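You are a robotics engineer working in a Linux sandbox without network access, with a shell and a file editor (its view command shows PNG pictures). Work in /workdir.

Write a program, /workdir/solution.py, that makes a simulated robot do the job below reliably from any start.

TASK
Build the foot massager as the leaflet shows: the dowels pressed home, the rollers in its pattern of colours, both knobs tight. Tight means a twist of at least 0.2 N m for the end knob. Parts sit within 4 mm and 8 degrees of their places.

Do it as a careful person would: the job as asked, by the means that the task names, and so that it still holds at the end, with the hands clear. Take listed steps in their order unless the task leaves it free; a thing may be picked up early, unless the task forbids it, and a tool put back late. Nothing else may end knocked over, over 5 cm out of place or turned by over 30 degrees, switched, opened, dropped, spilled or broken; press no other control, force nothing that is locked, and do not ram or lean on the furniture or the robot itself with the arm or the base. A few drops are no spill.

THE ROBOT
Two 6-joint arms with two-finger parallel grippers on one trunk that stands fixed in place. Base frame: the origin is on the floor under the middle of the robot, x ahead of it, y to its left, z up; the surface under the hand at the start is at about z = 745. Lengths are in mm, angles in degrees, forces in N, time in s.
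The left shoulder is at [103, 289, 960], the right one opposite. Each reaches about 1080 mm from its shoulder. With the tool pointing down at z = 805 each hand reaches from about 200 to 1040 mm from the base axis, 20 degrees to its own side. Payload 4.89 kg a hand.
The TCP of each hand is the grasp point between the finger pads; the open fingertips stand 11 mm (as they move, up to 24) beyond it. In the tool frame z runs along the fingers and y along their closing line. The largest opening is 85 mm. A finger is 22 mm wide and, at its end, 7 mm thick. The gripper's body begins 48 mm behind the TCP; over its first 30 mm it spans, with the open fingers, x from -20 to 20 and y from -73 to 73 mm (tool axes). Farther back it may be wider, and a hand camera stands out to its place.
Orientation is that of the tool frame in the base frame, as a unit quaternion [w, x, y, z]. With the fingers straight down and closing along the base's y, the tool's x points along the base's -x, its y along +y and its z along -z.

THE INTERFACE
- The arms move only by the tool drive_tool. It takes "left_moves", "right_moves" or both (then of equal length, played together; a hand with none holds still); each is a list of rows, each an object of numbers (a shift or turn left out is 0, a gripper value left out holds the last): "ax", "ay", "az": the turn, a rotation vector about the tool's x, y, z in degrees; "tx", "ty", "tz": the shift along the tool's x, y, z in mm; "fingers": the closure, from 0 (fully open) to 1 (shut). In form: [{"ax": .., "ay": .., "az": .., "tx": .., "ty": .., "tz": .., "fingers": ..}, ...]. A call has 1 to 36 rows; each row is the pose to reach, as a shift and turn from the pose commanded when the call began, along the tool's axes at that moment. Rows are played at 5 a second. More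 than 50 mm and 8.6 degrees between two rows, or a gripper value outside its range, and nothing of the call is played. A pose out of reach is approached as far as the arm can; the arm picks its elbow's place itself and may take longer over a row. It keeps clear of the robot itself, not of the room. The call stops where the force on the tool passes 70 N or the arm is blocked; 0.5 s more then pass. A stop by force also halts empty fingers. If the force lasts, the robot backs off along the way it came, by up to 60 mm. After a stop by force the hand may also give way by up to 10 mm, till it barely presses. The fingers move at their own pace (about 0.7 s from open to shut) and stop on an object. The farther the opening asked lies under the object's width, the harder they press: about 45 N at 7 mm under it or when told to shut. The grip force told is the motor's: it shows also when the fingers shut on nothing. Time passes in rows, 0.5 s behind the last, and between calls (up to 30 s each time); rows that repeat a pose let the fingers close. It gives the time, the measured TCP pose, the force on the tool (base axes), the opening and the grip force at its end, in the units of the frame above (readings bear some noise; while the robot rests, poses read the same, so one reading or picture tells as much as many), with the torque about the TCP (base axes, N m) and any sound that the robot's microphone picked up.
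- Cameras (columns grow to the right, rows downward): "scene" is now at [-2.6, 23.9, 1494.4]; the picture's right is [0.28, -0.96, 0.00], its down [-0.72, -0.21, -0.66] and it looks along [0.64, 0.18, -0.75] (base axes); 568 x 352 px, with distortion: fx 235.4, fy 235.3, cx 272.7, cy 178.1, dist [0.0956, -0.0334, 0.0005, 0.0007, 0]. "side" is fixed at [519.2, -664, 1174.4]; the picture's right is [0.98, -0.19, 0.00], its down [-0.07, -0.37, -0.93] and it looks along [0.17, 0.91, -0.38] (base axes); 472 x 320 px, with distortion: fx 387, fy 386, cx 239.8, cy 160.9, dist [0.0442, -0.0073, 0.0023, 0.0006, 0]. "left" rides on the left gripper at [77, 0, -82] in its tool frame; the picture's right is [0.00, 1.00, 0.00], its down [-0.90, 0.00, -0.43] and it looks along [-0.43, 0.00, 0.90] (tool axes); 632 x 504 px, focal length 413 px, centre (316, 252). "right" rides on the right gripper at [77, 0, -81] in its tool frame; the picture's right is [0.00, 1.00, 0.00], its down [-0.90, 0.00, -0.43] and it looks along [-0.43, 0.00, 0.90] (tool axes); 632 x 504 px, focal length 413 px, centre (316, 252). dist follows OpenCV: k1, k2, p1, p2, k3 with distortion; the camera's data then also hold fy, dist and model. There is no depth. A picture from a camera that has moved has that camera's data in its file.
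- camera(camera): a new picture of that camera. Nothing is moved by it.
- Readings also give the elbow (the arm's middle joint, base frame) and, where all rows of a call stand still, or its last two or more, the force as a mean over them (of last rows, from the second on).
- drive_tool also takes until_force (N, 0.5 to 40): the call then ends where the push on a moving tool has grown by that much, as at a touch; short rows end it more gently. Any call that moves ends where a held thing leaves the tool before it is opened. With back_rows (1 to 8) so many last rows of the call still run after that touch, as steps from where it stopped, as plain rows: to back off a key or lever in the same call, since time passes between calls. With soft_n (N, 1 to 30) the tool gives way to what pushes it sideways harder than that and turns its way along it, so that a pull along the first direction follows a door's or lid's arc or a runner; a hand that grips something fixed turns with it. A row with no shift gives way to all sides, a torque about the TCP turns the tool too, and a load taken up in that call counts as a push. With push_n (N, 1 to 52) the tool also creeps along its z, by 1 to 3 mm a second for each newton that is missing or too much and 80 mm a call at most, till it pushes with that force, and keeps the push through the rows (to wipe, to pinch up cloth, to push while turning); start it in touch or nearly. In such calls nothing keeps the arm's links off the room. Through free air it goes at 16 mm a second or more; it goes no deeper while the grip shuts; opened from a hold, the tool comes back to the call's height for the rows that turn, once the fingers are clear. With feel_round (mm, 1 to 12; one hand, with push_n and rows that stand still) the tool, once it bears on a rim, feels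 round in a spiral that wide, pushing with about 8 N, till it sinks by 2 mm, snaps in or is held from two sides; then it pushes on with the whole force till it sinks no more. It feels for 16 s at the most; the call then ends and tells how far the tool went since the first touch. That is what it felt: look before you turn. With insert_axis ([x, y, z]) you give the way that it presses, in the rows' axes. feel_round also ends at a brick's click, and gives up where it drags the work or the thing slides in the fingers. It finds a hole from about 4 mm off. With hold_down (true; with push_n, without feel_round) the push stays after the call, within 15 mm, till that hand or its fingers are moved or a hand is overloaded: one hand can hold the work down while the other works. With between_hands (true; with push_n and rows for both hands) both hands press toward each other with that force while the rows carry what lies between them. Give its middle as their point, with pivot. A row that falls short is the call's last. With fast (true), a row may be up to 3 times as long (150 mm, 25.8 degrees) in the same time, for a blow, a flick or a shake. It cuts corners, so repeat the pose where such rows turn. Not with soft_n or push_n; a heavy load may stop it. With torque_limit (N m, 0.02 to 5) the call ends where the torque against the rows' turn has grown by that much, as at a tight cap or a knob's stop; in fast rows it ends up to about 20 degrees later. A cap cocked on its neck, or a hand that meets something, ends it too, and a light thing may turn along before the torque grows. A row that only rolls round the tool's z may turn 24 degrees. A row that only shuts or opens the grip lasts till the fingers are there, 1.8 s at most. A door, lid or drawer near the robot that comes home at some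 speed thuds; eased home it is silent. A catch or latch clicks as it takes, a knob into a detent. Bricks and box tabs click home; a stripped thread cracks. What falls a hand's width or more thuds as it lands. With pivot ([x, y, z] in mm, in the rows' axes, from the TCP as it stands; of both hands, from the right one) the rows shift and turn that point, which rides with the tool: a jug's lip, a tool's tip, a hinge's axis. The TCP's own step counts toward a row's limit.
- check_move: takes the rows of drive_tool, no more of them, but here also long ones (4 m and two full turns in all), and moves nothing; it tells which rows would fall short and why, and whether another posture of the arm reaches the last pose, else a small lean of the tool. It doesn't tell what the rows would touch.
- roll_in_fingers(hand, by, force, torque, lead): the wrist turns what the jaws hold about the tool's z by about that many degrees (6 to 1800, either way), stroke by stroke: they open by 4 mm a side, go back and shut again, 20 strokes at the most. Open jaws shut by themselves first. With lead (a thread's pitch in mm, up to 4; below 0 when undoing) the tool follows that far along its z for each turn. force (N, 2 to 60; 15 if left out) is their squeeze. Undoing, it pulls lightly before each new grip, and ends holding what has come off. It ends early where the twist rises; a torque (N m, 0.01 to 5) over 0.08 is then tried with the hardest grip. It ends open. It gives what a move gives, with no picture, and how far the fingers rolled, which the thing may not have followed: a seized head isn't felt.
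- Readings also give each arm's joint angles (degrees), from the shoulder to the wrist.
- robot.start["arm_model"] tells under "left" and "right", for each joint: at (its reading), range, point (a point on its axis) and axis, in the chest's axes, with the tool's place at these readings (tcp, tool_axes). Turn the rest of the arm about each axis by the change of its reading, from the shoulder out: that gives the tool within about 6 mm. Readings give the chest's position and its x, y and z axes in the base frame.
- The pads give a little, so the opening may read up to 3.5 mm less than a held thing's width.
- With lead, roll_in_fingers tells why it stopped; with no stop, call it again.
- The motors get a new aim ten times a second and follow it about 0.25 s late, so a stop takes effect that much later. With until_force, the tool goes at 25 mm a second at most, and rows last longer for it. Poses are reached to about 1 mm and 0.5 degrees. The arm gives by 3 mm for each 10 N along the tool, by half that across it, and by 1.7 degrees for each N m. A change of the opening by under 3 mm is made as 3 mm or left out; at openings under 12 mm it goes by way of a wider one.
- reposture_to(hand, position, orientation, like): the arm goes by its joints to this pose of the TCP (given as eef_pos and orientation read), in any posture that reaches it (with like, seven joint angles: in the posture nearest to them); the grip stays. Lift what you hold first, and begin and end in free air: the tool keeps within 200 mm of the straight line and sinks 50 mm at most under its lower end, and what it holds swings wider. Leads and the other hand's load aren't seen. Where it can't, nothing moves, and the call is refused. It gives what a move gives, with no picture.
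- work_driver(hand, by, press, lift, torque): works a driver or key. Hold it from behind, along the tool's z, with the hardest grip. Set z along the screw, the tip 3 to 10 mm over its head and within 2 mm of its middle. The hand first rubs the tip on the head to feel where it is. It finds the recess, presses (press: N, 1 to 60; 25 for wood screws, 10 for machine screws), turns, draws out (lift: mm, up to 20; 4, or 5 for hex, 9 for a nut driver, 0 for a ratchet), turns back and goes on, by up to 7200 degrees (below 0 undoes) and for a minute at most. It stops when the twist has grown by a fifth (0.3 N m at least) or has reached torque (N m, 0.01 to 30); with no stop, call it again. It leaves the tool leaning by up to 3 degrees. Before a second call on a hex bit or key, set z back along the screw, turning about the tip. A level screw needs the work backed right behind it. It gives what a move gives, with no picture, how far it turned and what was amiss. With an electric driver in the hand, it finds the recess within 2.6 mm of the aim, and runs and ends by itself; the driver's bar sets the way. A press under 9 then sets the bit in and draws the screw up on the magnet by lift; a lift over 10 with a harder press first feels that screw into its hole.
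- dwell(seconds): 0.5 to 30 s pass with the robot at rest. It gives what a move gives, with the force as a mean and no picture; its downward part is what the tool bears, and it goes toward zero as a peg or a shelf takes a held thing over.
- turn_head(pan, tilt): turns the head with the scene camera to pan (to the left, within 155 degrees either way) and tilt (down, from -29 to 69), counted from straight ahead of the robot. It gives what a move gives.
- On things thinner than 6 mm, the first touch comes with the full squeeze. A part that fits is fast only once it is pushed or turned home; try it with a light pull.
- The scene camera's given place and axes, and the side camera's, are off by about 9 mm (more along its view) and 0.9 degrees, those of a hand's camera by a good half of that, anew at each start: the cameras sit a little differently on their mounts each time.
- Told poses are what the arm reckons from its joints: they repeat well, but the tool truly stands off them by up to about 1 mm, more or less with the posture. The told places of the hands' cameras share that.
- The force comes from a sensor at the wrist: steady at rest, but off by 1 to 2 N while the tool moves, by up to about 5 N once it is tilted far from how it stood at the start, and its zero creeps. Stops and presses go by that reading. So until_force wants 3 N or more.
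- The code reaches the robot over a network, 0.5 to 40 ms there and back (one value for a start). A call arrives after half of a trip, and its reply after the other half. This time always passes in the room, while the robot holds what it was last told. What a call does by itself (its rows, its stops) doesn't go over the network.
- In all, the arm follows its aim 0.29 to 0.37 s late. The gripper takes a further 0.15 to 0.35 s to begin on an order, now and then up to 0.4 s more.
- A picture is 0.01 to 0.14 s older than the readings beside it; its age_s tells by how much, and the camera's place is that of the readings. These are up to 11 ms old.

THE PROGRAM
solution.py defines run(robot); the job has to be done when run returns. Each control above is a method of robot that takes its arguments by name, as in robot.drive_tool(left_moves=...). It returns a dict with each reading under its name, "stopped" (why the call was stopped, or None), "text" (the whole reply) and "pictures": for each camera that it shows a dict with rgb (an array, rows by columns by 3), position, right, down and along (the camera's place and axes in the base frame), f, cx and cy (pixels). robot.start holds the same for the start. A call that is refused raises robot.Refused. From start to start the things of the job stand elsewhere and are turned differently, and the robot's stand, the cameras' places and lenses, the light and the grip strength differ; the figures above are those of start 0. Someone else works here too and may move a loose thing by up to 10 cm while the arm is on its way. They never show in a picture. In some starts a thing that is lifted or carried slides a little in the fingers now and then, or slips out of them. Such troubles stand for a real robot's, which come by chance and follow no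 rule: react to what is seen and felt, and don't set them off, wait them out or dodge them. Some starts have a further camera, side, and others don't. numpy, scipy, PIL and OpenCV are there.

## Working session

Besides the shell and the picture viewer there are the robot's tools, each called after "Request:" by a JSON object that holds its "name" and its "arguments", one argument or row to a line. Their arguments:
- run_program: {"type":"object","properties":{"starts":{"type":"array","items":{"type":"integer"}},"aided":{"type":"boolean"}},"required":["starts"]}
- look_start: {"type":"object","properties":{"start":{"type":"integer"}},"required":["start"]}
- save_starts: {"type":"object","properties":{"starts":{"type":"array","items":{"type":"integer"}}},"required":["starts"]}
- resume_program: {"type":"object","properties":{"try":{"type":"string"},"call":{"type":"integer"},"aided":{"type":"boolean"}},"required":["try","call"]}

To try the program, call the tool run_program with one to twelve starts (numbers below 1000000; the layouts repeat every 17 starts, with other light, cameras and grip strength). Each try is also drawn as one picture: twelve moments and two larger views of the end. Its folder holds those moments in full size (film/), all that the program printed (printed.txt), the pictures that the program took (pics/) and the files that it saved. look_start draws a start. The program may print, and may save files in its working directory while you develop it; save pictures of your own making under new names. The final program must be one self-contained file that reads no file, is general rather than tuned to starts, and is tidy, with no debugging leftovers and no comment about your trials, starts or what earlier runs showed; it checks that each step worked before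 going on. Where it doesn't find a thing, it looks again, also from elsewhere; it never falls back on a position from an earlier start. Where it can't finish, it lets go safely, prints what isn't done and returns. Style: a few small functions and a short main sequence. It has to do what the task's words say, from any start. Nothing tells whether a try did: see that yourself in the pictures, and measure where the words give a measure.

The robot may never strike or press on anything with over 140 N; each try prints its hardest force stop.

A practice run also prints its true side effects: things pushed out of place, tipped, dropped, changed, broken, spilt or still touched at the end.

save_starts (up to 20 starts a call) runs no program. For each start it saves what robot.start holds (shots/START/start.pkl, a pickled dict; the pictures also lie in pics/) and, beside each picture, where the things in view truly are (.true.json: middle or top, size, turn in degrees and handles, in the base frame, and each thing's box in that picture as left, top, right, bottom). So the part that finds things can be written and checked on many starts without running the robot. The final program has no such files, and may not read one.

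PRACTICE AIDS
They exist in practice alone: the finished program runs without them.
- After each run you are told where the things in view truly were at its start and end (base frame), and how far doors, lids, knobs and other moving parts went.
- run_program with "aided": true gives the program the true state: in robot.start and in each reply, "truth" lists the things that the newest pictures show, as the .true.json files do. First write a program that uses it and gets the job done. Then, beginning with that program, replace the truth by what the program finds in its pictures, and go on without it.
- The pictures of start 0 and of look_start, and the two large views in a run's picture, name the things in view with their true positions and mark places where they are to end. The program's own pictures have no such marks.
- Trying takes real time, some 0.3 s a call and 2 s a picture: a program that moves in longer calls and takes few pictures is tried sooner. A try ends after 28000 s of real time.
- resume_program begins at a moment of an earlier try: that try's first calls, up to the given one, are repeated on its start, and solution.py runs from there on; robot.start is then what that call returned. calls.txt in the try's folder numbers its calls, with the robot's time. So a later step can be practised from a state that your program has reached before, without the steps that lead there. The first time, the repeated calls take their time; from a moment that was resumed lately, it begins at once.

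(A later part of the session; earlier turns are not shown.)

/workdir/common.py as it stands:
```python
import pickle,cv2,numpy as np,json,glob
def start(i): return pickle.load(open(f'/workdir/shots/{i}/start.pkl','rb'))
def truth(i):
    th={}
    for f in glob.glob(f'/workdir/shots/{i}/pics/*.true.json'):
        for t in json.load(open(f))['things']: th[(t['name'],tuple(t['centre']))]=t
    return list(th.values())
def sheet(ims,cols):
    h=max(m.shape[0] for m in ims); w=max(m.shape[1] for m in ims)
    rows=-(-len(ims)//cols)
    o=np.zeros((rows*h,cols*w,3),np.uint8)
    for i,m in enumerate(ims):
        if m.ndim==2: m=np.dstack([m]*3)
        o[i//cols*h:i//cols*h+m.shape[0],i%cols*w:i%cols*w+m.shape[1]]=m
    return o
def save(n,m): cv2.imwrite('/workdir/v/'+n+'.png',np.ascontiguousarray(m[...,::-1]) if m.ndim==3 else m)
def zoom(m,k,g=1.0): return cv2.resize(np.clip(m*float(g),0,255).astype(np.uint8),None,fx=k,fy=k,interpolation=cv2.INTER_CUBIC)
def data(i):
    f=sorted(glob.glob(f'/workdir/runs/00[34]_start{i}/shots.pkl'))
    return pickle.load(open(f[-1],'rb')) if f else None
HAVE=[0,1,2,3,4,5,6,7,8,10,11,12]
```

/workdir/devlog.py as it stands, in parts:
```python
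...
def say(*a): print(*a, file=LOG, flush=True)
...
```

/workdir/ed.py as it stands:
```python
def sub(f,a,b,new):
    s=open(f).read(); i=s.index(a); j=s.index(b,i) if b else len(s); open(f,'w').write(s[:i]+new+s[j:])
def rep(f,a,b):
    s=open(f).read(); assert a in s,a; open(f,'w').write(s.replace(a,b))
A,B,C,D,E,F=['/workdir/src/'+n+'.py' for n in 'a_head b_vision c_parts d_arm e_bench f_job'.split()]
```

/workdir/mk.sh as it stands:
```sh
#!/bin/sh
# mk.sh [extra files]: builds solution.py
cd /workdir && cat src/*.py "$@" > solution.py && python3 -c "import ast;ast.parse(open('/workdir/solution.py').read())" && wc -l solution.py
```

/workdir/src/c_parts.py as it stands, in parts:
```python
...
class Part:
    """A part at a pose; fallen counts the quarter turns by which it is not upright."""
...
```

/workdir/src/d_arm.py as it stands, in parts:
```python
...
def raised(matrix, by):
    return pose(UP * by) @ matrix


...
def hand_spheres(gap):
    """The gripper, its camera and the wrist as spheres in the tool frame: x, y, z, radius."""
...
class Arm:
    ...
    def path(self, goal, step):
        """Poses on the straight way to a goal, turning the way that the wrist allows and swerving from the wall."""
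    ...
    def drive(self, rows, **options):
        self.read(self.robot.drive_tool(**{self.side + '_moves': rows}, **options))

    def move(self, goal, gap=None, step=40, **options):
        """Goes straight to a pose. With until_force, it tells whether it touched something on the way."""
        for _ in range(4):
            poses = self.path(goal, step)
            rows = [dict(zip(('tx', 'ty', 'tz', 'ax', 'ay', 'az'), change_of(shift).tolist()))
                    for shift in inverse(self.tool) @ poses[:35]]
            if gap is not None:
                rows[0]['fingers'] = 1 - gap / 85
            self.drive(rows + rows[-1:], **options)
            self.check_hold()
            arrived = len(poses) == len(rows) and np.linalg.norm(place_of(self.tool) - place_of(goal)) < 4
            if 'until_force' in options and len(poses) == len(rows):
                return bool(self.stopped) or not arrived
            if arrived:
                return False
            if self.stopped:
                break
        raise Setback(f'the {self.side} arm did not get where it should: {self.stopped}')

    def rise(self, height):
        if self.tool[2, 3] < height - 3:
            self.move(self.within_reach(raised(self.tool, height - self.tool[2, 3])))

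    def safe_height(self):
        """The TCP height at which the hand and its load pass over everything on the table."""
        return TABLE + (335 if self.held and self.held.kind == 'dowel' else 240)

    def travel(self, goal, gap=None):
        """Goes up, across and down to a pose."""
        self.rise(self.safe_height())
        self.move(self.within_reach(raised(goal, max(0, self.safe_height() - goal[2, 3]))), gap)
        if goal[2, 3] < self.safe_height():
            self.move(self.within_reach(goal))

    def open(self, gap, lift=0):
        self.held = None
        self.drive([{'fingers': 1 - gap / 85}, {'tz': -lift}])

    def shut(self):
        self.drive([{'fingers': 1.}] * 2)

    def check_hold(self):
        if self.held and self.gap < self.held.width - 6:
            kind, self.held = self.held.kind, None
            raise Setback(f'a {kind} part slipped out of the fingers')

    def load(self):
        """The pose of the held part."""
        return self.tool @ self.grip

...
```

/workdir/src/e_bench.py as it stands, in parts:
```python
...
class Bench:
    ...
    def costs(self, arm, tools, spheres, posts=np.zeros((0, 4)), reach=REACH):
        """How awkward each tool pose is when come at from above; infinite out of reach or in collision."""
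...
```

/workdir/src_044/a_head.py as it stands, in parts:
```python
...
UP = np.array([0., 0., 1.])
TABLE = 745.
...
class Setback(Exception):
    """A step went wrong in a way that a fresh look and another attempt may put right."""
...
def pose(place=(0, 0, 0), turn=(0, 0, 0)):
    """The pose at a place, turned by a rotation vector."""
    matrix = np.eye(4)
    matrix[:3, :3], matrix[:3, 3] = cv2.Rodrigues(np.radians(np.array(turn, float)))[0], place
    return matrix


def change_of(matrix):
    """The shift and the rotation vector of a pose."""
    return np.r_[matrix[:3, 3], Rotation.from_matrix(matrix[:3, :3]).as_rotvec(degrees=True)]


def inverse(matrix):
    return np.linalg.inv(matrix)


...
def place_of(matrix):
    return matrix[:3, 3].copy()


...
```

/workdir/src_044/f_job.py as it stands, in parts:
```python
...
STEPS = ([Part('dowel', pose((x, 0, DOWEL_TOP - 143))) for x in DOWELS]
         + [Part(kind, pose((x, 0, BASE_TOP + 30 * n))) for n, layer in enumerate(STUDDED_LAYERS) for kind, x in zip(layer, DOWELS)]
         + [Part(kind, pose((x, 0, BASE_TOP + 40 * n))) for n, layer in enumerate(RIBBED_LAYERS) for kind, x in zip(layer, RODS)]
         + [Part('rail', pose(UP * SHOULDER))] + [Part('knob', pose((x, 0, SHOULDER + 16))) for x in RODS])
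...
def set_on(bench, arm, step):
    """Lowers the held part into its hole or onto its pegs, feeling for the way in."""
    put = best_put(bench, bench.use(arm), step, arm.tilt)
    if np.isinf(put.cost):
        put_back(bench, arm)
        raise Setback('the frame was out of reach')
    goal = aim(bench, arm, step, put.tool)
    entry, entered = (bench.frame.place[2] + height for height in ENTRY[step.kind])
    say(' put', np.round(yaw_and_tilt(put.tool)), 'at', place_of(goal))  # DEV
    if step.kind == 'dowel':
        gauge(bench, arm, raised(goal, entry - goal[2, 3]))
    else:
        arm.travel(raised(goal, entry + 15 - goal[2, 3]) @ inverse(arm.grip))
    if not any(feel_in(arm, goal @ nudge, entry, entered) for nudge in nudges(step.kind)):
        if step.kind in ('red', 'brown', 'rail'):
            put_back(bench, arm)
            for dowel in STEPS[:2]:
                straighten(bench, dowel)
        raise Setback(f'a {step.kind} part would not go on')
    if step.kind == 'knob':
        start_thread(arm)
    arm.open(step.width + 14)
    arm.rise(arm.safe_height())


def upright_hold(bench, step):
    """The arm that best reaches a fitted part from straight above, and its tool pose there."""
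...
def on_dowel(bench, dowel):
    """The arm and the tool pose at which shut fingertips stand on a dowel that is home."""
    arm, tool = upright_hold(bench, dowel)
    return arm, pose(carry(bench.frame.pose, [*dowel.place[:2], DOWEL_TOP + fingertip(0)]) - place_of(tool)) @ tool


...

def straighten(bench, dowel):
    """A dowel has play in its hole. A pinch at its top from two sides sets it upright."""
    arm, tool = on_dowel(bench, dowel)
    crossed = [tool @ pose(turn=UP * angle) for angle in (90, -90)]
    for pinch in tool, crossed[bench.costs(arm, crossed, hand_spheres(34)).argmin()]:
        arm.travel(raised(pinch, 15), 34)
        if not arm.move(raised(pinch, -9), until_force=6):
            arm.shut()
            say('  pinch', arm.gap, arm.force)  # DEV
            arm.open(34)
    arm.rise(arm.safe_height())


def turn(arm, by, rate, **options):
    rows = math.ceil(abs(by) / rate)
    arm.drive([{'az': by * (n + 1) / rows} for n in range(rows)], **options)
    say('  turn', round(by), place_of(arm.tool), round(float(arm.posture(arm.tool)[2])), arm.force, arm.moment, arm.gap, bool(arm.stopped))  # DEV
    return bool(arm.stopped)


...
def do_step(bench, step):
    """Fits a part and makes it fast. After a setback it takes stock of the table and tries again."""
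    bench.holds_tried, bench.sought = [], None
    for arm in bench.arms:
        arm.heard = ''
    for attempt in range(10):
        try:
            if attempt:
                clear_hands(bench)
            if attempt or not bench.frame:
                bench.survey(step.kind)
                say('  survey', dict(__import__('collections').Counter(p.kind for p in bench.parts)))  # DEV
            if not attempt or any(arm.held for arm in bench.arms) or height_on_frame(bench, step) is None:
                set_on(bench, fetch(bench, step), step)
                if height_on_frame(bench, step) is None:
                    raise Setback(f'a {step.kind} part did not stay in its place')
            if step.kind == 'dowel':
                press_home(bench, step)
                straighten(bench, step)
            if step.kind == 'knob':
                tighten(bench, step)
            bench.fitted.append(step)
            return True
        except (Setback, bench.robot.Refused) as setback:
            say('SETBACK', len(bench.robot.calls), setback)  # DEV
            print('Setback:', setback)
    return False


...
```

Request:
{"name": "run_program", "arguments": {
  "starts": [105,104,203,220]
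}}

```text
start 105: the program ran to its end; ended at 1157 s after 602 calls; force stops 0; side effects: none; picture: runs/047_start105/film.png
truly, at the start (base frame, mm): massager frame middle [755.0, 146.0, 827.0], turned -93.0 degrees; ribbed roller middle [766.0, 306.0, 765.0], turned -163.0 degrees; ribbed roller middle [846.0, 282.0, 765.0], turned -105.0 degrees; ribbed roller middle [725.0, -32.0, 765.0], turned -123.0 degrees; brown studded roller middle [759.0, 399.0, 760.0], turned 57.0 degrees; red studded roller middle [628.0, -36.0, 760.0], turned 74.0 degrees; brown studded roller middle [938.0, -15.0, 760.0], turned -18.0 degrees; red studded roller middle [645.0, -124.0, 760.0], turned 105.0 degrees; red studded roller middle [985.0, 150.0, 760.0], turned -100.0 degrees; brown studded roller middle [789.0, -155.0, 760.0], turned 162.0 degrees; red studded roller middle [723.0, -129.0, 760.0], turned -152.0 degrees; brown studded roller middle [743.0, 522.0, 760.0], turned -55.0 degrees; ribbed roller middle [687.0, 314.0, 765.0], turned -45.0 degrees; ribbed roller middle [660.0, 242.0, 765.0], turned 114.0 degrees; ribbed roller middle [797.0, -6.0, 765.0], turned -180.0 degrees; side rail middle [915.0, 195.0, 753.0], turned -90.0 degrees
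truly, at the end (base frame, mm): massager frame middle [763.0, 147.0, 827.0], turned -92.0 degrees; ribbed roller middle [765.0, 228.0, 861.0], turned 94.0 degrees; ribbed roller middle [760.0, 66.0, 781.0], turned -168.0 degrees; ribbed roller middle [760.0, 66.0, 821.0], turned -160.0 degrees; brown studded roller middle [764.0, 174.0, 776.0], turned 65.0 degrees; red studded roller middle [762.0, 120.0, 776.0], turned 64.0 degrees; brown studded roller middle [764.0, 174.0, 836.0], turned 15.0 degrees; red studded roller middle [764.0, 174.0, 806.0], turned 90.0 degrees; red studded roller middle [764.0, 174.0, 866.0], turned -146.0 degrees; brown studded roller middle [763.0, 120.0, 806.0], turned -168.0 degrees; red studded roller middle [762.0, 120.0, 836.0], turned -106.0 degrees; brown studded roller middle [762.0, 120.0, 866.0], turned 91.0 degrees; ribbed roller middle [765.0, 228.0, 821.0], turned -116.0 degrees; ribbed roller middle [765.0, 228.0, 781.0], turned 39.0 degrees; ribbed roller middle [760.0, 66.0, 861.0], turned 130.0 degrees; side rail middle [763.0, 146.0, 891.0], turned -92.0 degrees
Setback: the fingers missed a brown part

start 104: the program ran to its end; ended at 1262 s after 676 calls; force stops 0; side effects: none; picture: runs/047_start104/film.png
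truly, at the start (base frame, mm): massager frame middle [781.0, 204.0, 827.0], turned -89.0 degrees; ribbed roller middle [659.0, 349.0, 765.0], turned 117.0 degrees; ribbed roller middle [715.0, 603.0, 765.0], turned -2.0 degrees; ribbed roller middle [843.0, -49.0, 765.0], turned -134.0 degrees; brown studded roller middle [714.0, 540.0, 760.0], turned 81.0 degrees; red studded roller middle [828.0, 435.0, 760.0], turned 114.0 degrees; brown studded roller middle [928.0, 125.0, 760.0], turned -41.0 degrees; red studded roller middle [709.0, 4.0, 760.0], turned 168.0 degrees; red studded roller middle [755.0, 414.0, 760.0], turned -148.0 degrees; brown studded roller middle [730.0, -142.0, 760.0], turned -152.0 degrees; red studded roller middle [673.0, 200.0, 760.0], turned 44.0 degrees; brown studded roller middle [632.0, 460.0, 760.0], turned -13.0 degrees; ribbed roller middle [829.0, 529.0, 765.0], turned 136.0 degrees; ribbed roller middle [674.0, 136.0, 765.0], turned -178.0 degrees; ribbed roller middle [638.0, 13.0, 765.0], turned 98.0 degrees; side rail middle [908.0, 282.0, 753.0], turned 59.0 degrees
truly, at the end (base frame, mm): massager frame middle [783.0, 203.0, 827.0], turned -88.0 degrees; ribbed roller middle [787.0, 122.0, 781.0], turned 54.0 degrees; ribbed roller middle [780.0, 284.0, 861.0], turned -122.0 degrees; ribbed roller middle [787.0, 123.0, 861.0], turned 136.0 degrees; brown studded roller middle [785.0, 176.0, 806.0], turned -30.0 degrees; red studded roller middle [782.0, 230.0, 866.0], turned 57.0 degrees; brown studded roller middle [785.0, 176.0, 866.0], turned -69.0 degrees; red studded roller middle [785.0, 176.0, 836.0], turned 137.0 degrees; red studded roller middle [782.0, 230.0, 806.0], turned 147.0 degrees; brown studded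 roller middle [782.0, 230.0, 836.0], turned -82.0 degrees; red studded roller middle [785.0, 176.0, 776.0], turned 45.0 degrees; brown studded roller middle [782.0, 230.0, 776.0], turned -68.0 degrees; ribbed roller middle [787.0, 123.0, 821.0], turned 12.0 degrees; ribbed roller middle [780.0, 284.0, 781.0], turned 130.0 degrees; ribbed roller middle [780.0, 284.0, 821.0], turned 79.0 degrees; side rail middle [783.0, 203.0, 891.0], turned -87.0 degrees
Setback: a dowel part did not stay in its place
Setback: a ribbed part slipped out of the fingers
Setback: a ribbed part slipped out of the fingers

start 203: the program ran to its end; ended at 1045 s after 563 calls; force stops 0; side effects: none; picture: runs/047_start203/film.png
truly, at the start (base frame, mm): massager frame middle [510.0, 108.0, 827.0], turned -94.0 degrees; ribbed roller middle [498.0, 345.0, 765.0], turned -91.0 degrees; ribbed roller middle [682.0, 397.0, 765.0], turned 122.0 degrees; ribbed roller middle [388.0, -80.0, 765.0], turned -173.0 degrees; brown studded roller middle [407.0, 36.0, 760.0], turned -35.0 degrees; red studded roller middle [576.0, 316.0, 760.0], turned 154.0 degrees; brown studded roller middle [402.0, -179.0, 760.0], turned 179.0 degrees; red studded roller middle [687.0, -192.0, 760.0], turned 9.0 degrees; red studded roller middle [728.0, 216.0, 760.0], turned 92.0 degrees; brown studded roller middle [476.0, -143.0, 760.0], turned -178.0 degrees; red studded roller middle [393.0, 221.0, 760.0], turned -110.0 degrees; brown studded roller middle [404.0, 309.0, 760.0], turned -135.0 degrees; ribbed roller middle [594.0, 209.0, 765.0], turned -137.0 degrees; ribbed roller middle [489.0, -52.0, 765.0], turned 8.0 degrees; ribbed roller middle [548.0, -158.0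, 765.0], turned -48.0 degrees; side rail middle [665.0, 195.0, 753.0], turned -90.0 degrees
truly, at the end (base frame, mm): massager frame middle [515.0, 107.0, 827.0], turned -93.0 degrees; ribbed roller middle [511.0, 26.0, 821.0], turned -157.0 degrees; ribbed roller middle [511.0, 27.0, 861.0], turned 42.0 degrees; ribbed roller middle [519.0, 187.0, 821.0], turned 160.0 degrees; brown studded roller middle [516.0, 133.0, 776.0], turned -31.0 degrees; red studded roller middle [514.0, 80.0, 836.0], turned 93.0 degrees; brown studded roller middle [517.0, 133.0, 836.0], turned -152.0 degrees; red studded roller middle [517.0, 133.0, 806.0], turned 55.0 degrees; red studded roller middle [517.0, 133.0, 866.0], turned 44.0 degrees; brown studded roller middle [514.0, 80.0, 806.0], turned -158.0 degrees; red studded roller middle [514.0, 80.0, 776.0], turned -120.0 degrees; brown studded roller middle [514.0, 80.0, 866.0], turned 162.0 degrees; ribbed roller middle [519.0, 187.0, 781.0], turned -161.0 degrees; ribbed roller middle [511.0, 26.0, 781.0], turned -20.0 degrees; ribbed roller middle [519.0, 188.0, 861.0], turned -69.0 degrees; side rail middle [515.0, 107.0, 891.0], turned -93.0 degrees
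Setback: the left arm did not get where it should: None

start 220: the program ran to its end; ended at 1037 s after 565 calls; force stops 0; side effects: none; picture: runs/047_start220/film.png
truly, at the start (base frame, mm): massager frame middle [510.0, 108.0, 827.0], turned -94.0 degrees; ribbed roller middle [498.0, 345.0, 765.0], turned -91.0 degrees; ribbed roller middle [682.0, 397.0, 765.0], turned 122.0 degrees; ribbed roller middle [388.0, -80.0, 765.0], turned -173.0 degrees; brown studded roller middle [407.0, 36.0, 760.0], turned -35.0 degrees; red studded roller middle [576.0, 316.0, 760.0], turned 154.0 degrees; brown studded roller middle [402.0, -179.0, 760.0], turned 179.0 degrees; red studded roller middle [687.0, -192.0, 760.0], turned 9.0 degrees; red studded roller middle [728.0, 216.0, 760.0], turned 92.0 degrees; brown studded roller middle [476.0, -143.0, 760.0], turned -178.0 degrees; red studded roller middle [393.0, 221.0, 760.0], turned -110.0 degrees; brown studded roller middle [404.0, 309.0, 760.0], turned -135.0 degrees; ribbed roller middle [594.0, 209.0, 765.0], turned -137.0 degrees; ribbed roller middle [489.0, -52.0, 765.0], turned 8.0 degrees; ribbed roller middle [548.0, -158.0, 765.0], turned -48.0 degrees; side rail middle [665.0, 195.0, 753.0], turned -90.0 degrees
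truly, at the end (base frame, mm): massager frame middle [511.0, 111.0, 827.0], turned -94.0 degrees; ribbed roller middle [506.0, 30.0, 821.0], turned -155.0 degrees; ribbed roller middle [506.0, 30.0, 861.0], turned 44.0 degrees; ribbed roller middle [516.0, 191.0, 821.0], turned 161.0 degrees; brown studded roller middle [513.0, 137.0, 776.0], turned -27.0 degrees; red studded roller middle [510.0, 84.0, 836.0], turned 93.0 degrees; brown studded roller middle [514.0, 137.0, 836.0], turned -156.0 degrees; red studded roller middle [513.0, 137.0, 806.0], turned 28.0 degrees; red studded roller middle [514.0, 137.0, 866.0], turned 44.0 degrees; brown studded roller middle [510.0, 84.0, 806.0], turned -158.0 degrees; red studded roller middle [510.0, 83.0, 776.0], turned -121.0 degrees; brown studded roller middle [510.0, 84.0, 866.0], turned 163.0 degrees; ribbed roller middle [516.0, 191.0, 781.0], turned -157.0 degrees; ribbed roller middle [506.0, 30.0, 781.0], turned -20.0 degrees; ribbed roller middle [516.0, 192.0, 861.0], turned -66.0 degrees; side rail middle [512.0, 111.0, 891.0], turned -93.0 degrees
```

```bash
cd /workdir; for s in 105 104 203; do echo "=== $s"; grep -n -B9 -A7 -m1 SETBACK runs/047_start$s/log.txt | cut -c1-200; done; cat rp.py
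```

```text
=== 105
94- put [-48.  -0.] at [756.45 173.19 832.18]
95-  try False [-0.2 -0.4 -2.6  0.1 -0.1  0. ] z 84.6 [ 0.1 -0.2  0.8]
96-  frame 0.8 [ 0.2  0.1 -0.1  0.1] truth None
97-  on 0.9 [-0.2 -0.2  0.1  0.   0.  -0. ]
98-STEP brown [-27.   0.  46.] call 202 t 349.0
99- cost 43.0
100- pick brown 0 [ 790.84 -155.29  745.  ] right [15. -7.]
101-  seen 0.79 [-1.55  0.53  0.  ]
102-  gap 0.0 [-0.2  0.2 -0.2 -0.1  0.2 -0.4]
103:SETBACK 208 the fingers missed a brown part
104-  planks [(array([915.7 , 195.12, 745.57]), np.float64(0.34)), (array([755.79, 146.22, 745.26]), np.float64(0.83))]
105-  survey {'rail': 1, 'stand': 1, 'ribbed': 6, 'red': 2, 'brown': 3, 'knob': 2}
106-  frame 0.73 [ 0.2  0.4 -0.2 -0.3] truth None
107-  on 0.26 [ 0.2 -0.6  0.3  0.   0.  -0. ]
108- cost 39.0
109- pick brown 0 [809.86 -72.64 745.  ] right [ 45. -14.]
110-  seen 0.83 [-1.69 -0.28  0.  ]
=== 104
44-  gauge -0.3 [-0.6  0.   0.9]
45-  grip dowel 0.41 [0.  0.2 0.3 0.7 0.5 0. ]
46-  try True [-0.3 -0.   9.1 -0.  -0.   0.1] z 16.2 [-0.4 -0.3  0.8]
47-  grip dowel 0.94 [ 0.   0.5  0.3 -0.   1.5  0. ]
48-  try True [ 0.7 -1.   3.8 -0.1 -0.5  0.2] z 11.0 [-1.1  0.9 12.6]
49-   ! 112 182 drive_tool snap 
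50-  try False [ 0.7 -0.8 -1.4 -0.4 -0.2 -0.3] z 5.7 [ 1.2  1.5 14.7]
51-  frame 0.79 [ 0.8  0.1  0.2 -0.2] truth None
52-  on 0.5 [-0.5  0.2 -0.2 -0.5 -0.4  0. ]
53:SETBACK 117 a dowel part did not stay in its place
54-  planks [(array([908.5 , 282.44, 745.15]), np.float64(0.48)), (array([780.97, 204.38, 745.72]), np.float64(0.88))]
55-  strays [(array([797., 242., 761.]), 1, 0.53), (array([761., 168., 757.]), 1, 0.47), (array([903., 315., 757.]), 1, 0.46), (array([903., 315., 757.]), 1, 0.46), (array([761., 170., 757.]), 1, 0.46
56-  survey {'rail': 1, 'stand': 1, 'brown': 4, 'ribbed': 6, 'red': 4, 'knob': 2}
57-  frame 0.73 [ 0.1  0.3  0.1 -0.2] truth None
58-  on 0.72 [-0.3  0.3 -0.3  0.7 -0.9 -0. ]
59-  touch [-0.27  0.1  -0.93] [ 0.1 -0.1  0.9]
60-  press [-0.17  0.   -0.93] [-0.2  0.   6.1] snap
=== 203
1-STEP dowel [27.  0.  7.] call 0 t 0
2-   ! leant/reach 4 left hand out of reach, approached as far as the arm can row 30 (row 30: the arm would meet the robot's body; short by 9.0 mm and 0.0 degrees)
3-   ! leant/reach 5 left hand out of reach, approached as far as the arm can row 1 (row 1: the arm would meet the robot's body; short by 9.0 mm and 1.0 degrees)
4-   ! leant/reach 6 left hand out of reach, approached as far as the arm can row 1 (row 1: the arm would meet the robot's body; short by 9.0 mm and 1.0 degrees)
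5-   ! leant/reach 7 left hand out of reach, approached as far as the arm can row 1 (row 1: the arm would meet the robot's body; short by 9.0 mm and 1.0 degrees)
6:SETBACK 7 the left arm did not get where it should: None
7-  calib 2 9 [-5.2 -1.1 -1.7] [-0.5  0.1  0.   0.1  0.3  0.1 -0.9  1.9  2.5  0.   2.2  2.3 -0.7] 0.97 [141 173]
8-  calib 2 8 [-0.5 -0.3  0.2] [-0.2  0.1 -0.3 -0.1  0.2  0.2  0.2  0.3  2.7 -0.   0.7  2.4 -0.7] 0.96 [144 181]
9-  planks [(array([665.04, 196.31, 744.12]), np.float64(0.65)), (array([510.15, 108.96, 744.58]), np.float64(0.92))]
10-  survey {'rail': 1, 'stand': 1, 'dowel': 2, 'ribbed': 6, 'red': 4, 'brown': 4, 'knob': 2}
11-  frame 0.78 [-0.3  0.3  0.9  0. ] truth None
12-  on 0.3 [-0.1  0.4 -0.   0.6 -0.2 -0. ]
13- cost 9.0
# replay helper: python3 -i / import; runs the current src against a recorded run, keeping pictures
from dev import *
def calls(run,a=0,b=None):
    r=Replay(run)
    for n,(name,kw,o) in list(enumerate(r.calls,1))[a-1 if a else 0:b]:
        side='left' if 'left_moves' in kw else 'right' if 'right_moves' in kw else None
        if not side: print(n,name,kw); continue
        rows=kw[side+'_moves']; opt={k:v for k,v in kw.items() if 'moves' not in k}
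        print(n,o['t'],side[0],len(rows),{k:round(v,1) for k,v in rows[-1].items() if abs(v)>.05},opt,o[side+'_eef_pos'],o[side+'_force'],o[side+'_moment'],o[side+'_finger_gap'],(o['stopped'] or '')[:70],o.get('heard') or '')
if __name__=='__main__': calls(sys.argv[1],*map(int,sys.argv[2:]))
```

```bash
cd /workdir; cat runs/043_start105/printed.txt; ls runs/043_start105; ls runs/043_start105/pics | wc -l; head -5 runs/043_start105/calls.txt | cut -c1-250; awk '{print $1, $2, $3,$4,$5}' runs/043_start105/calls.txt | grep -n camera | wc -l; grep -c until_force runs/043_start105/calls.txt; grep until_force runs/043_start105/calls.txt | cut -c1-20 | awk '{printf "%s ", $1}'
```

```text
Setback: the fingers missed a red part
Setback: the dowel was out of reach
calls.txt
film
film.png
pics
printed.txt
solution.py
390
1 5.0 s drive_tool
2 6.9 s drive_tool
3 6.9 s camera
4 8.9 s drive_tool
5 8.9 s camera
191
0
```

View /workdir/runs/043_start105/film.png

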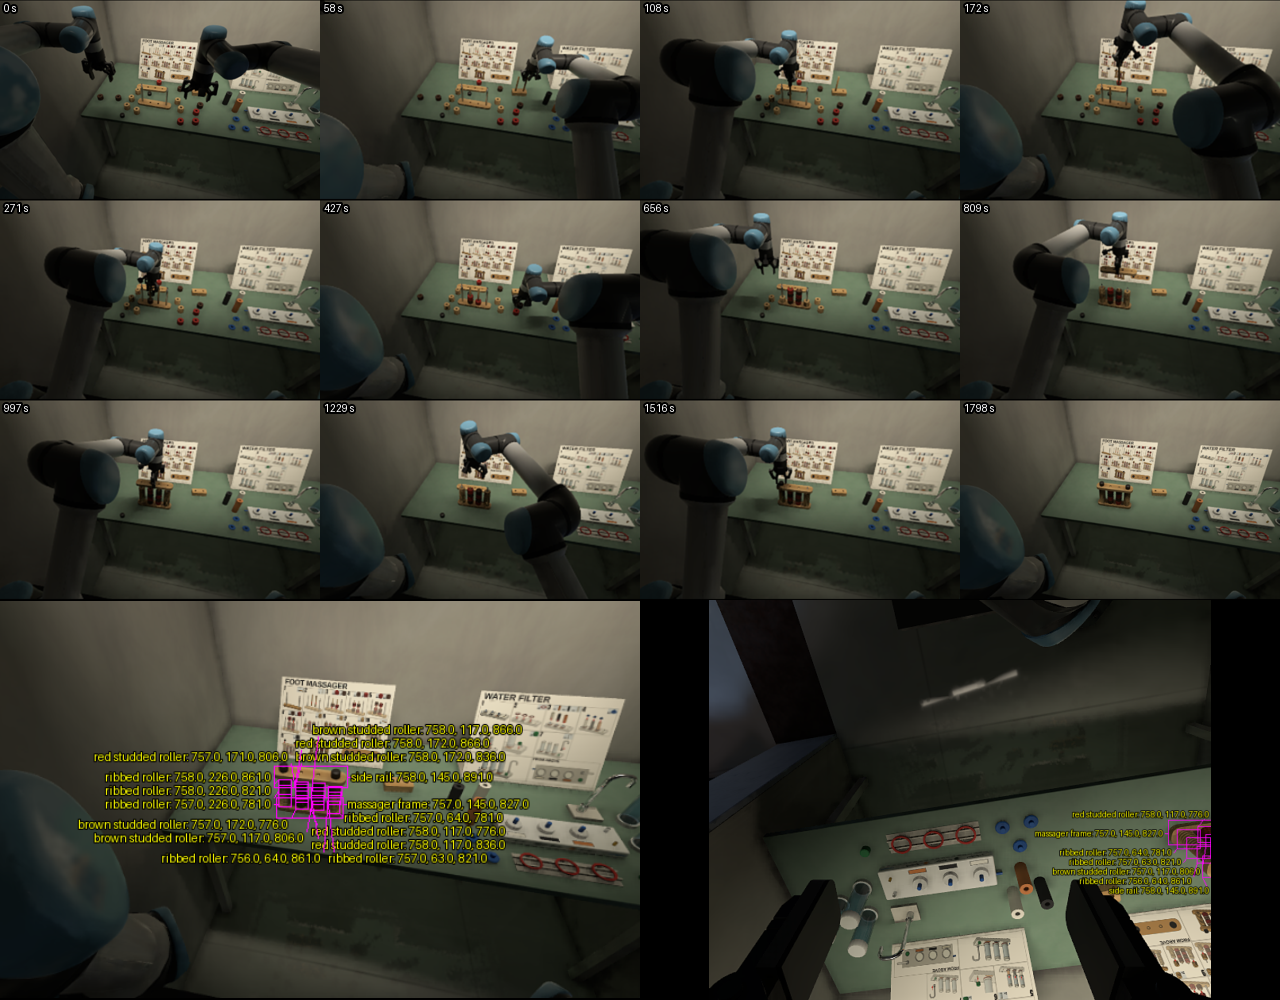

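```bash
cd /workdir; awk '$2>790 && $2<1400 && $4=="camera" {printf "%s@%s ", $1,$2}' runs/043_start105/calls.txt; echo; ls runs/043_start105/pics | grep png | sed -n '95,195p' | tr '\n' ' '; cat runs/043_start105/pics/$(ls runs/043_start105/pics | grep json | sed -n 120p)
```

```text
442@792.3 448@803.9 450@805.5 452@807.4 454@808.8 459@814.9 467@826.1 473@832.3 478@837.7 485@845.1 492@852.5 499@860.0 506@867.4 513@874.8 517@878.9 522@884.2 529@891.6 536@899.0 542@905.1 546@909.3 553@916.8 560@924.1 566@930.5 573@938.0 580@945.2 585@953.0 592@960.6 599@970.8 606@978.5 613@985.9 620@993.3 624@997.4 631@1004.9 638@1012.2 642@1016.4 647@1021.6 654@1028.9 660@1035.1 667@1042.6 671@1046.8 675@1050.7 682@1058.2 686@1062.4 693@1069.8 697@1074.2 704@1081.6 710@1087.8 714@1092.0 718@1096.3 725@1103.7 729@1107.7 736@1115.1 741@1120.1 745@1124.3 749@1128.3 756@1135.7 763@1143.2 770@1150.6 776@1157.0 780@1161.1 784@1165.2 789@1170.4 799@1188.3 801@1190.7 803@1192.8 805@1194.8 807@1196.7 809@1199.5 813@1213.0 815@1215.1 817@1217.3 819@1219.0 821@1221.0 823@1222.9 825@1229.0 830@1242.5 836@1255.0 838@1256.7 840@1258.5 842@1260.0 850@1269.4 858@1280.5 865@1287.9 873@1299.2 877@1303.4 884@1310.9 891@1318.3 899@1329.5 904@1334.8 911@1342.3 915@1346.5 922@1354.0 926@1358.1 931@1363.3 936@1368.5 944@1379.7 948@1383.9 955@1391.4 959@1395.5 
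450_left.png 457_left.png 468_left.png 471_left.png 478_left.png 490_left.png 493_left.png 499_left.png 501_left.png 503_left.png 506_left.png 511_left.png 519_left.png 525_left.png 530_left.png 537_left.png 545_left.png 552_left.png 559_left.png 566_left.png 570_left.png 575_left.png 582_left.png 590_left.png 596_left.png 600_left.png 607_left.png 614_left.png 620_left.png 627_left.png 634_left.png 640_left.png 647_left.png 654_left.png 661_left.png 668_left.png 675_left.png 680_left.png 687_left.png 694_left.png 698_left.png 703_left.png 710_left.png 716_left.png 723_left.png 727_left.png 732_left.png 739_left.png 743_left.png 750_left.png 754_left.png 761_left.png 767_left.png 771_left.png 775_left.png 782_left.png 787_left.png 794_left.png 799_left.png 803_left.png 807_left.png 814_left.png 821_left.png 828_left.png 834_left.png 838_left.png 843_left.png 848_left.png 858_left.png 860_left.png 862_left.png 864_left.png 866_left.png 868_left.png 872_right.png 874_right.png 876_right.png 878_right.png 880_right.png 882_right.png 885_right.png 890_left.png 896_left.png 898_left.png 900_left.png 902_left.png 910_left.png 918_left.png 925_left.png 934_left.png 938_left.png 945_left.png 952_left.png 960_left.png 965_left.png 972_left.png 976_left.png 983_left.png 987_left.png 992_left.png 998_left.png {"position": [752.6, 218.5, 1014.4], "right": [0.9997, -0.0259, 0.0048], "down": [-0.0256, -0.9072, 0.4201], "along": [-0.0065, -0.4201, -0.9075], "f": 413.3, "cx": 316.0, "cy": 252.0, "age_s": 0.038}
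```

```bash
cd /workdir; cat > t84.py <<'EOF'
from dev import *
P='/workdir/runs/043_start105/pics/'
ims=[]
for n in sys.argv[1:]:
    d=json.load(open(P+n+'.json')); print(n,d['position'],d['right'],d['along'])
    ims.append(zoom(cv2.imread(P+n+'.png')[...,::-1],1,1.5))
save('a',sheet(ims,2))
EOF
python3 t84.py 499_left 503_left 506_left 511_left 519_left 525_left
```

```text
499_left [676.2, 211.5, 1066.4] [1.0, -0.0027, 0.0031] [0.0017, -0.4329, -0.9014]
503_left [826.8, 151.1, 1067.0] [1.0, -0.0027, -0.0006] [-0.0017, -0.4267, -0.9044]
506_left [826.8, 211.7, 1065.7] [1.0, -0.0029, 0.0016] [0.0002, -0.4343, -0.9008]
511_left [755.3, 219.2, 1013.9] [0.9999, -0.015, -0.0082] [-0.0137, -0.4133, -0.9105]
519_left [756.0, 219.4, 1000.7] [0.9998, -0.0211, -0.0004] [-0.0092, -0.4172, -0.9087]
525_left [753.8, 218.3, 1014.8] [0.9998, -0.0199, 0.0009] [-0.0074, -0.4181, -0.9084]
```

View /workdir/v/a.png

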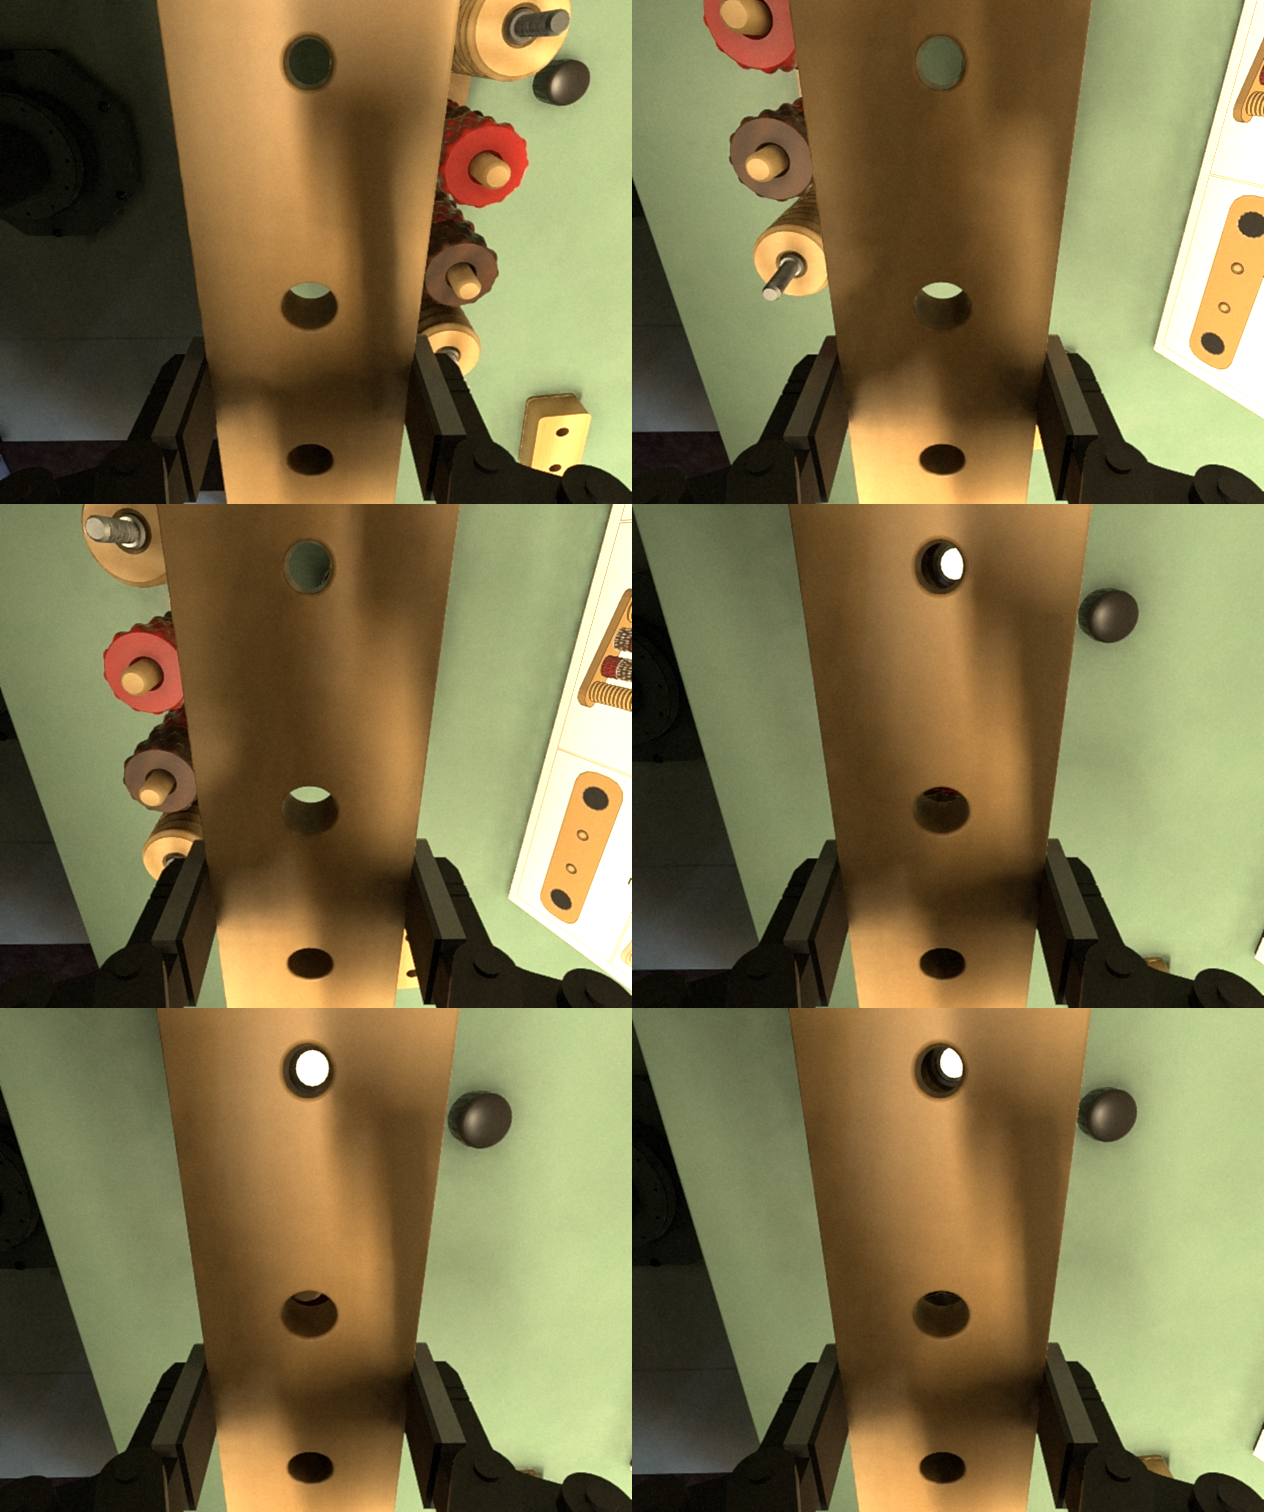

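```bash
cd /workdir; cat > t85.py <<'EOF'
from dev import *
P='/workdir/runs/043_start105/pics/'
fs=sorted(glob.glob(P+'*_left.json'),key=lambda f:int(f.split('/')[-1].split('_')[0]))
o=[]
for f in fs:
    n=int(f.split('/')[-1].split('_')[0]); d=json.load(open(f))
    if n>505 and d['position'][2]<1030: o.append(f"{n}:{d['position'][2]-1014:.0f}")
print(' '.join(o))
EOF
python3 t85.py; grep -h -A12 "STEP rail" runs/047_start105/log.txt | cut -c1-140; for d in runs/0{26,28,31,39,47}_*; do echo -n "$(basename $d): "; sed -n '/STEP rail/,/STEP knob/p' $d/log.txt | grep ' try ' | sed 's/.* z \([0-9.]*\) .*/\1/' | tr '\n' ' '; echo; done
```

```text
511:-0 519:-13 525:1 530:-0 537:0 545:0 552:0 559:1 566:0 570:2 575:-0 582:1 590:-0 596:2 600:0 607:0 614:2 620:0 627:1 634:1 640:-14 647:-0 654:-13 661:0 668:-0 675:1 680:1 687:-0 694:1 698:1 703:0 710:2 716:2 723:0 727:0 732:2 739:0 743:-0 750:-1 754:0 761:2 767:1 771:1 775:0 782:1 787:1 794:1 799:1 803:-0 807:0 814:1 821:0 828:1 834:0 838:1 843:0 848:1 890:-84 910:-11 918:-24 925:-11 934:-25 938:-11 945:-10 952:-11 960:-25 965:-11 972:-10 976:-11 983:-11 987:-11 992:-11 998:-11 1006:-25 1010:-11 1017:-11 1021:-11 1028:-11 1032:-11 1037:-11 1044:-12 1049:-11 1056:-10 1064:-10 1079:-70 1149:-70
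STEP rail [  0.   0. 138.] call 441 t 782.2
 cost 45.0
 pick rail 0 [916.   195.01 745.  ] left [-90.  -0.]
  seen 1.0 [-0.17  0.12  0.  ]
  gap 54.0 [ 0.4  0.4 -0.8  0.  -0.3  0.1]
  grip rail 0.64 [ 0.1 -0.1  0.8  0.  -0.3 -0. ]
  grip rail 0.61 [ 0.2 -0.1  0.7  0.1 -0.4  0. ]
  grip rail 0.71 [ 0.2 -0.1  0.7  0.1 -0.2 -0.1]
  grip rail 0.66 [ 0.  -0.1  0.8  0.2 -0.2 -0. ]
  frame 0.56 [ 0.2 -0.2  0.8  0.3] truth None
 put [-93.  -0.] at [755.29 147.53 883.77]
  try True [ 0.2  0.5 -0.3 -0.1 -0.2  0.1] z 138.5 [0.1 0.6 0.4]
  try False [ 0.2  0.6 -0.4  0.1 -0.2  0.1] z 138.4 [-0.7  0.7  4. ]
026_start34: 137.8 137.8 
026_start35: 161.8 162.7 161.1 163.0 162.2 163.3 163.3 162.9 162.8 162.1 163.0 161.4 162.9 163.0 159.6 153.8 163.7 163.8 162.8 136.7 136.7 
026_start36: 137.5 137.5 
026_start37: 137.6 137.5 
026_start38: 138.2 138.0 
026_start43: 138.0 138.0 
026_start46: 136.0 136.0 
026_start50: 136.6 136.6 
028_start39: 137.4 137.4 
028_start40: 162.4 136.7 
028_start41: 
028_start42: 137.1 137.1 
028_start44: 
028_start45: 
028_start47: 
028_start48: 
028_start49: 138.5 138.2 
028_start52: 
031_start41: 138.1 138.1 
031_start44: 137.1 137.1 
031_start45: 137.7 137.7 
031_start47: 136.8 136.7 
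031_start48: 137.0 136.9 
031_start52: 138.4 138.4 
039_start100: 
039_start101: 
039_start102: 
039_start103: 138.0 137.9 
047_start104: 137.7 137.7 
047_start105: 138.5 138.4 
047_start203: 137.8 136.8 
047_start220: 137.0 137.0 
```

```bash
cd /workdir; cat > e17.py <<'EOF'
from ed import *
rep(F,"""    arm, tool = upright_hold(bench, dowel)
    return arm, pose(carry""","""    arm, tool = upright_hold(bench, Part('dowel', raised(dowel.pose, 28)))
    return arm, pose(carry""")
sub(F,"def straighten(","def turn(",'''def straighten(bench, dowels):
    """Dowels have play in their holes. A pinch at the top from two sides sets each upright."""
    for dowel in dowels:
        arm, tool = on_dowel(bench, dowel)
        crossed = [tool @ pose(turn=UP * angle) for angle in (90, -90)]
        for pinch in tool, crossed[bench.costs(arm, crossed, hand_spheres(34)).argmin()]:
            arm.travel(raised(pinch, 15), 34)
            if not arm.move(raised(pinch, -9), until_force=6):
                arm.shut()
                say('  pinch', arm.gap, arm.force)  # DEV
                arm.open(34)
        arm.rise(arm.safe_height())


''')
rep(F,"""            for dowel in STEPS[:2]:
                straighten(bench, dowel)
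""","""            straighten(bench, STEPS[:2])
""")
rep(F,"straighten(bench, step)\n","straighten(bench, [step])\n")
rep(F,"""            if not attempt or any(arm.held""","""            if not attempt and step.kind == 'rail':
                straighten(bench, STEPS[:2])
            if not attempt or any(arm.held""")
sub(D,"        for _ in range(4):\n            poses = self.path","    def rise(",'''        for leeway in 4, 4, 4, 40 if goal[2, 3] > TABLE + 300 else 4:
            poses = self.path(goal, step)
            rows = [dict(zip(('tx', 'ty', 'tz', 'ax', 'ay', 'az'), change_of(shift).tolist()))
                    for shift in inverse(self.tool) @ poses[:35]]
            if gap is not None:
                rows[0]['fingers'] = 1 - gap / 85
            self.drive(rows + rows[-1:], **options)
            self.check_hold()
            arrived = len(poses) == len(rows) and np.linalg.norm(place_of(self.tool) - place_of(goal)) < leeway
            if 'until_force' in options and len(poses) == len(rows):
                return bool(self.stopped) or not arrived
            if arrived:
                return False
            if self.stopped:
                break
        raise Setback(f'the {self.side} arm did not get where it should: {self.stopped or "it fell short"}')

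''')
rep(D,'''"""Goes straight to a pose. With until_force, it tells whether it touched something on the way."""''','''"""Goes straight to a pose; high up, nearly will do. With until_force, it tells whether it touched something."""''')
EOF
python3 e17.py
./mk.sh devlog.py
```

```text
1383 solution.py
```

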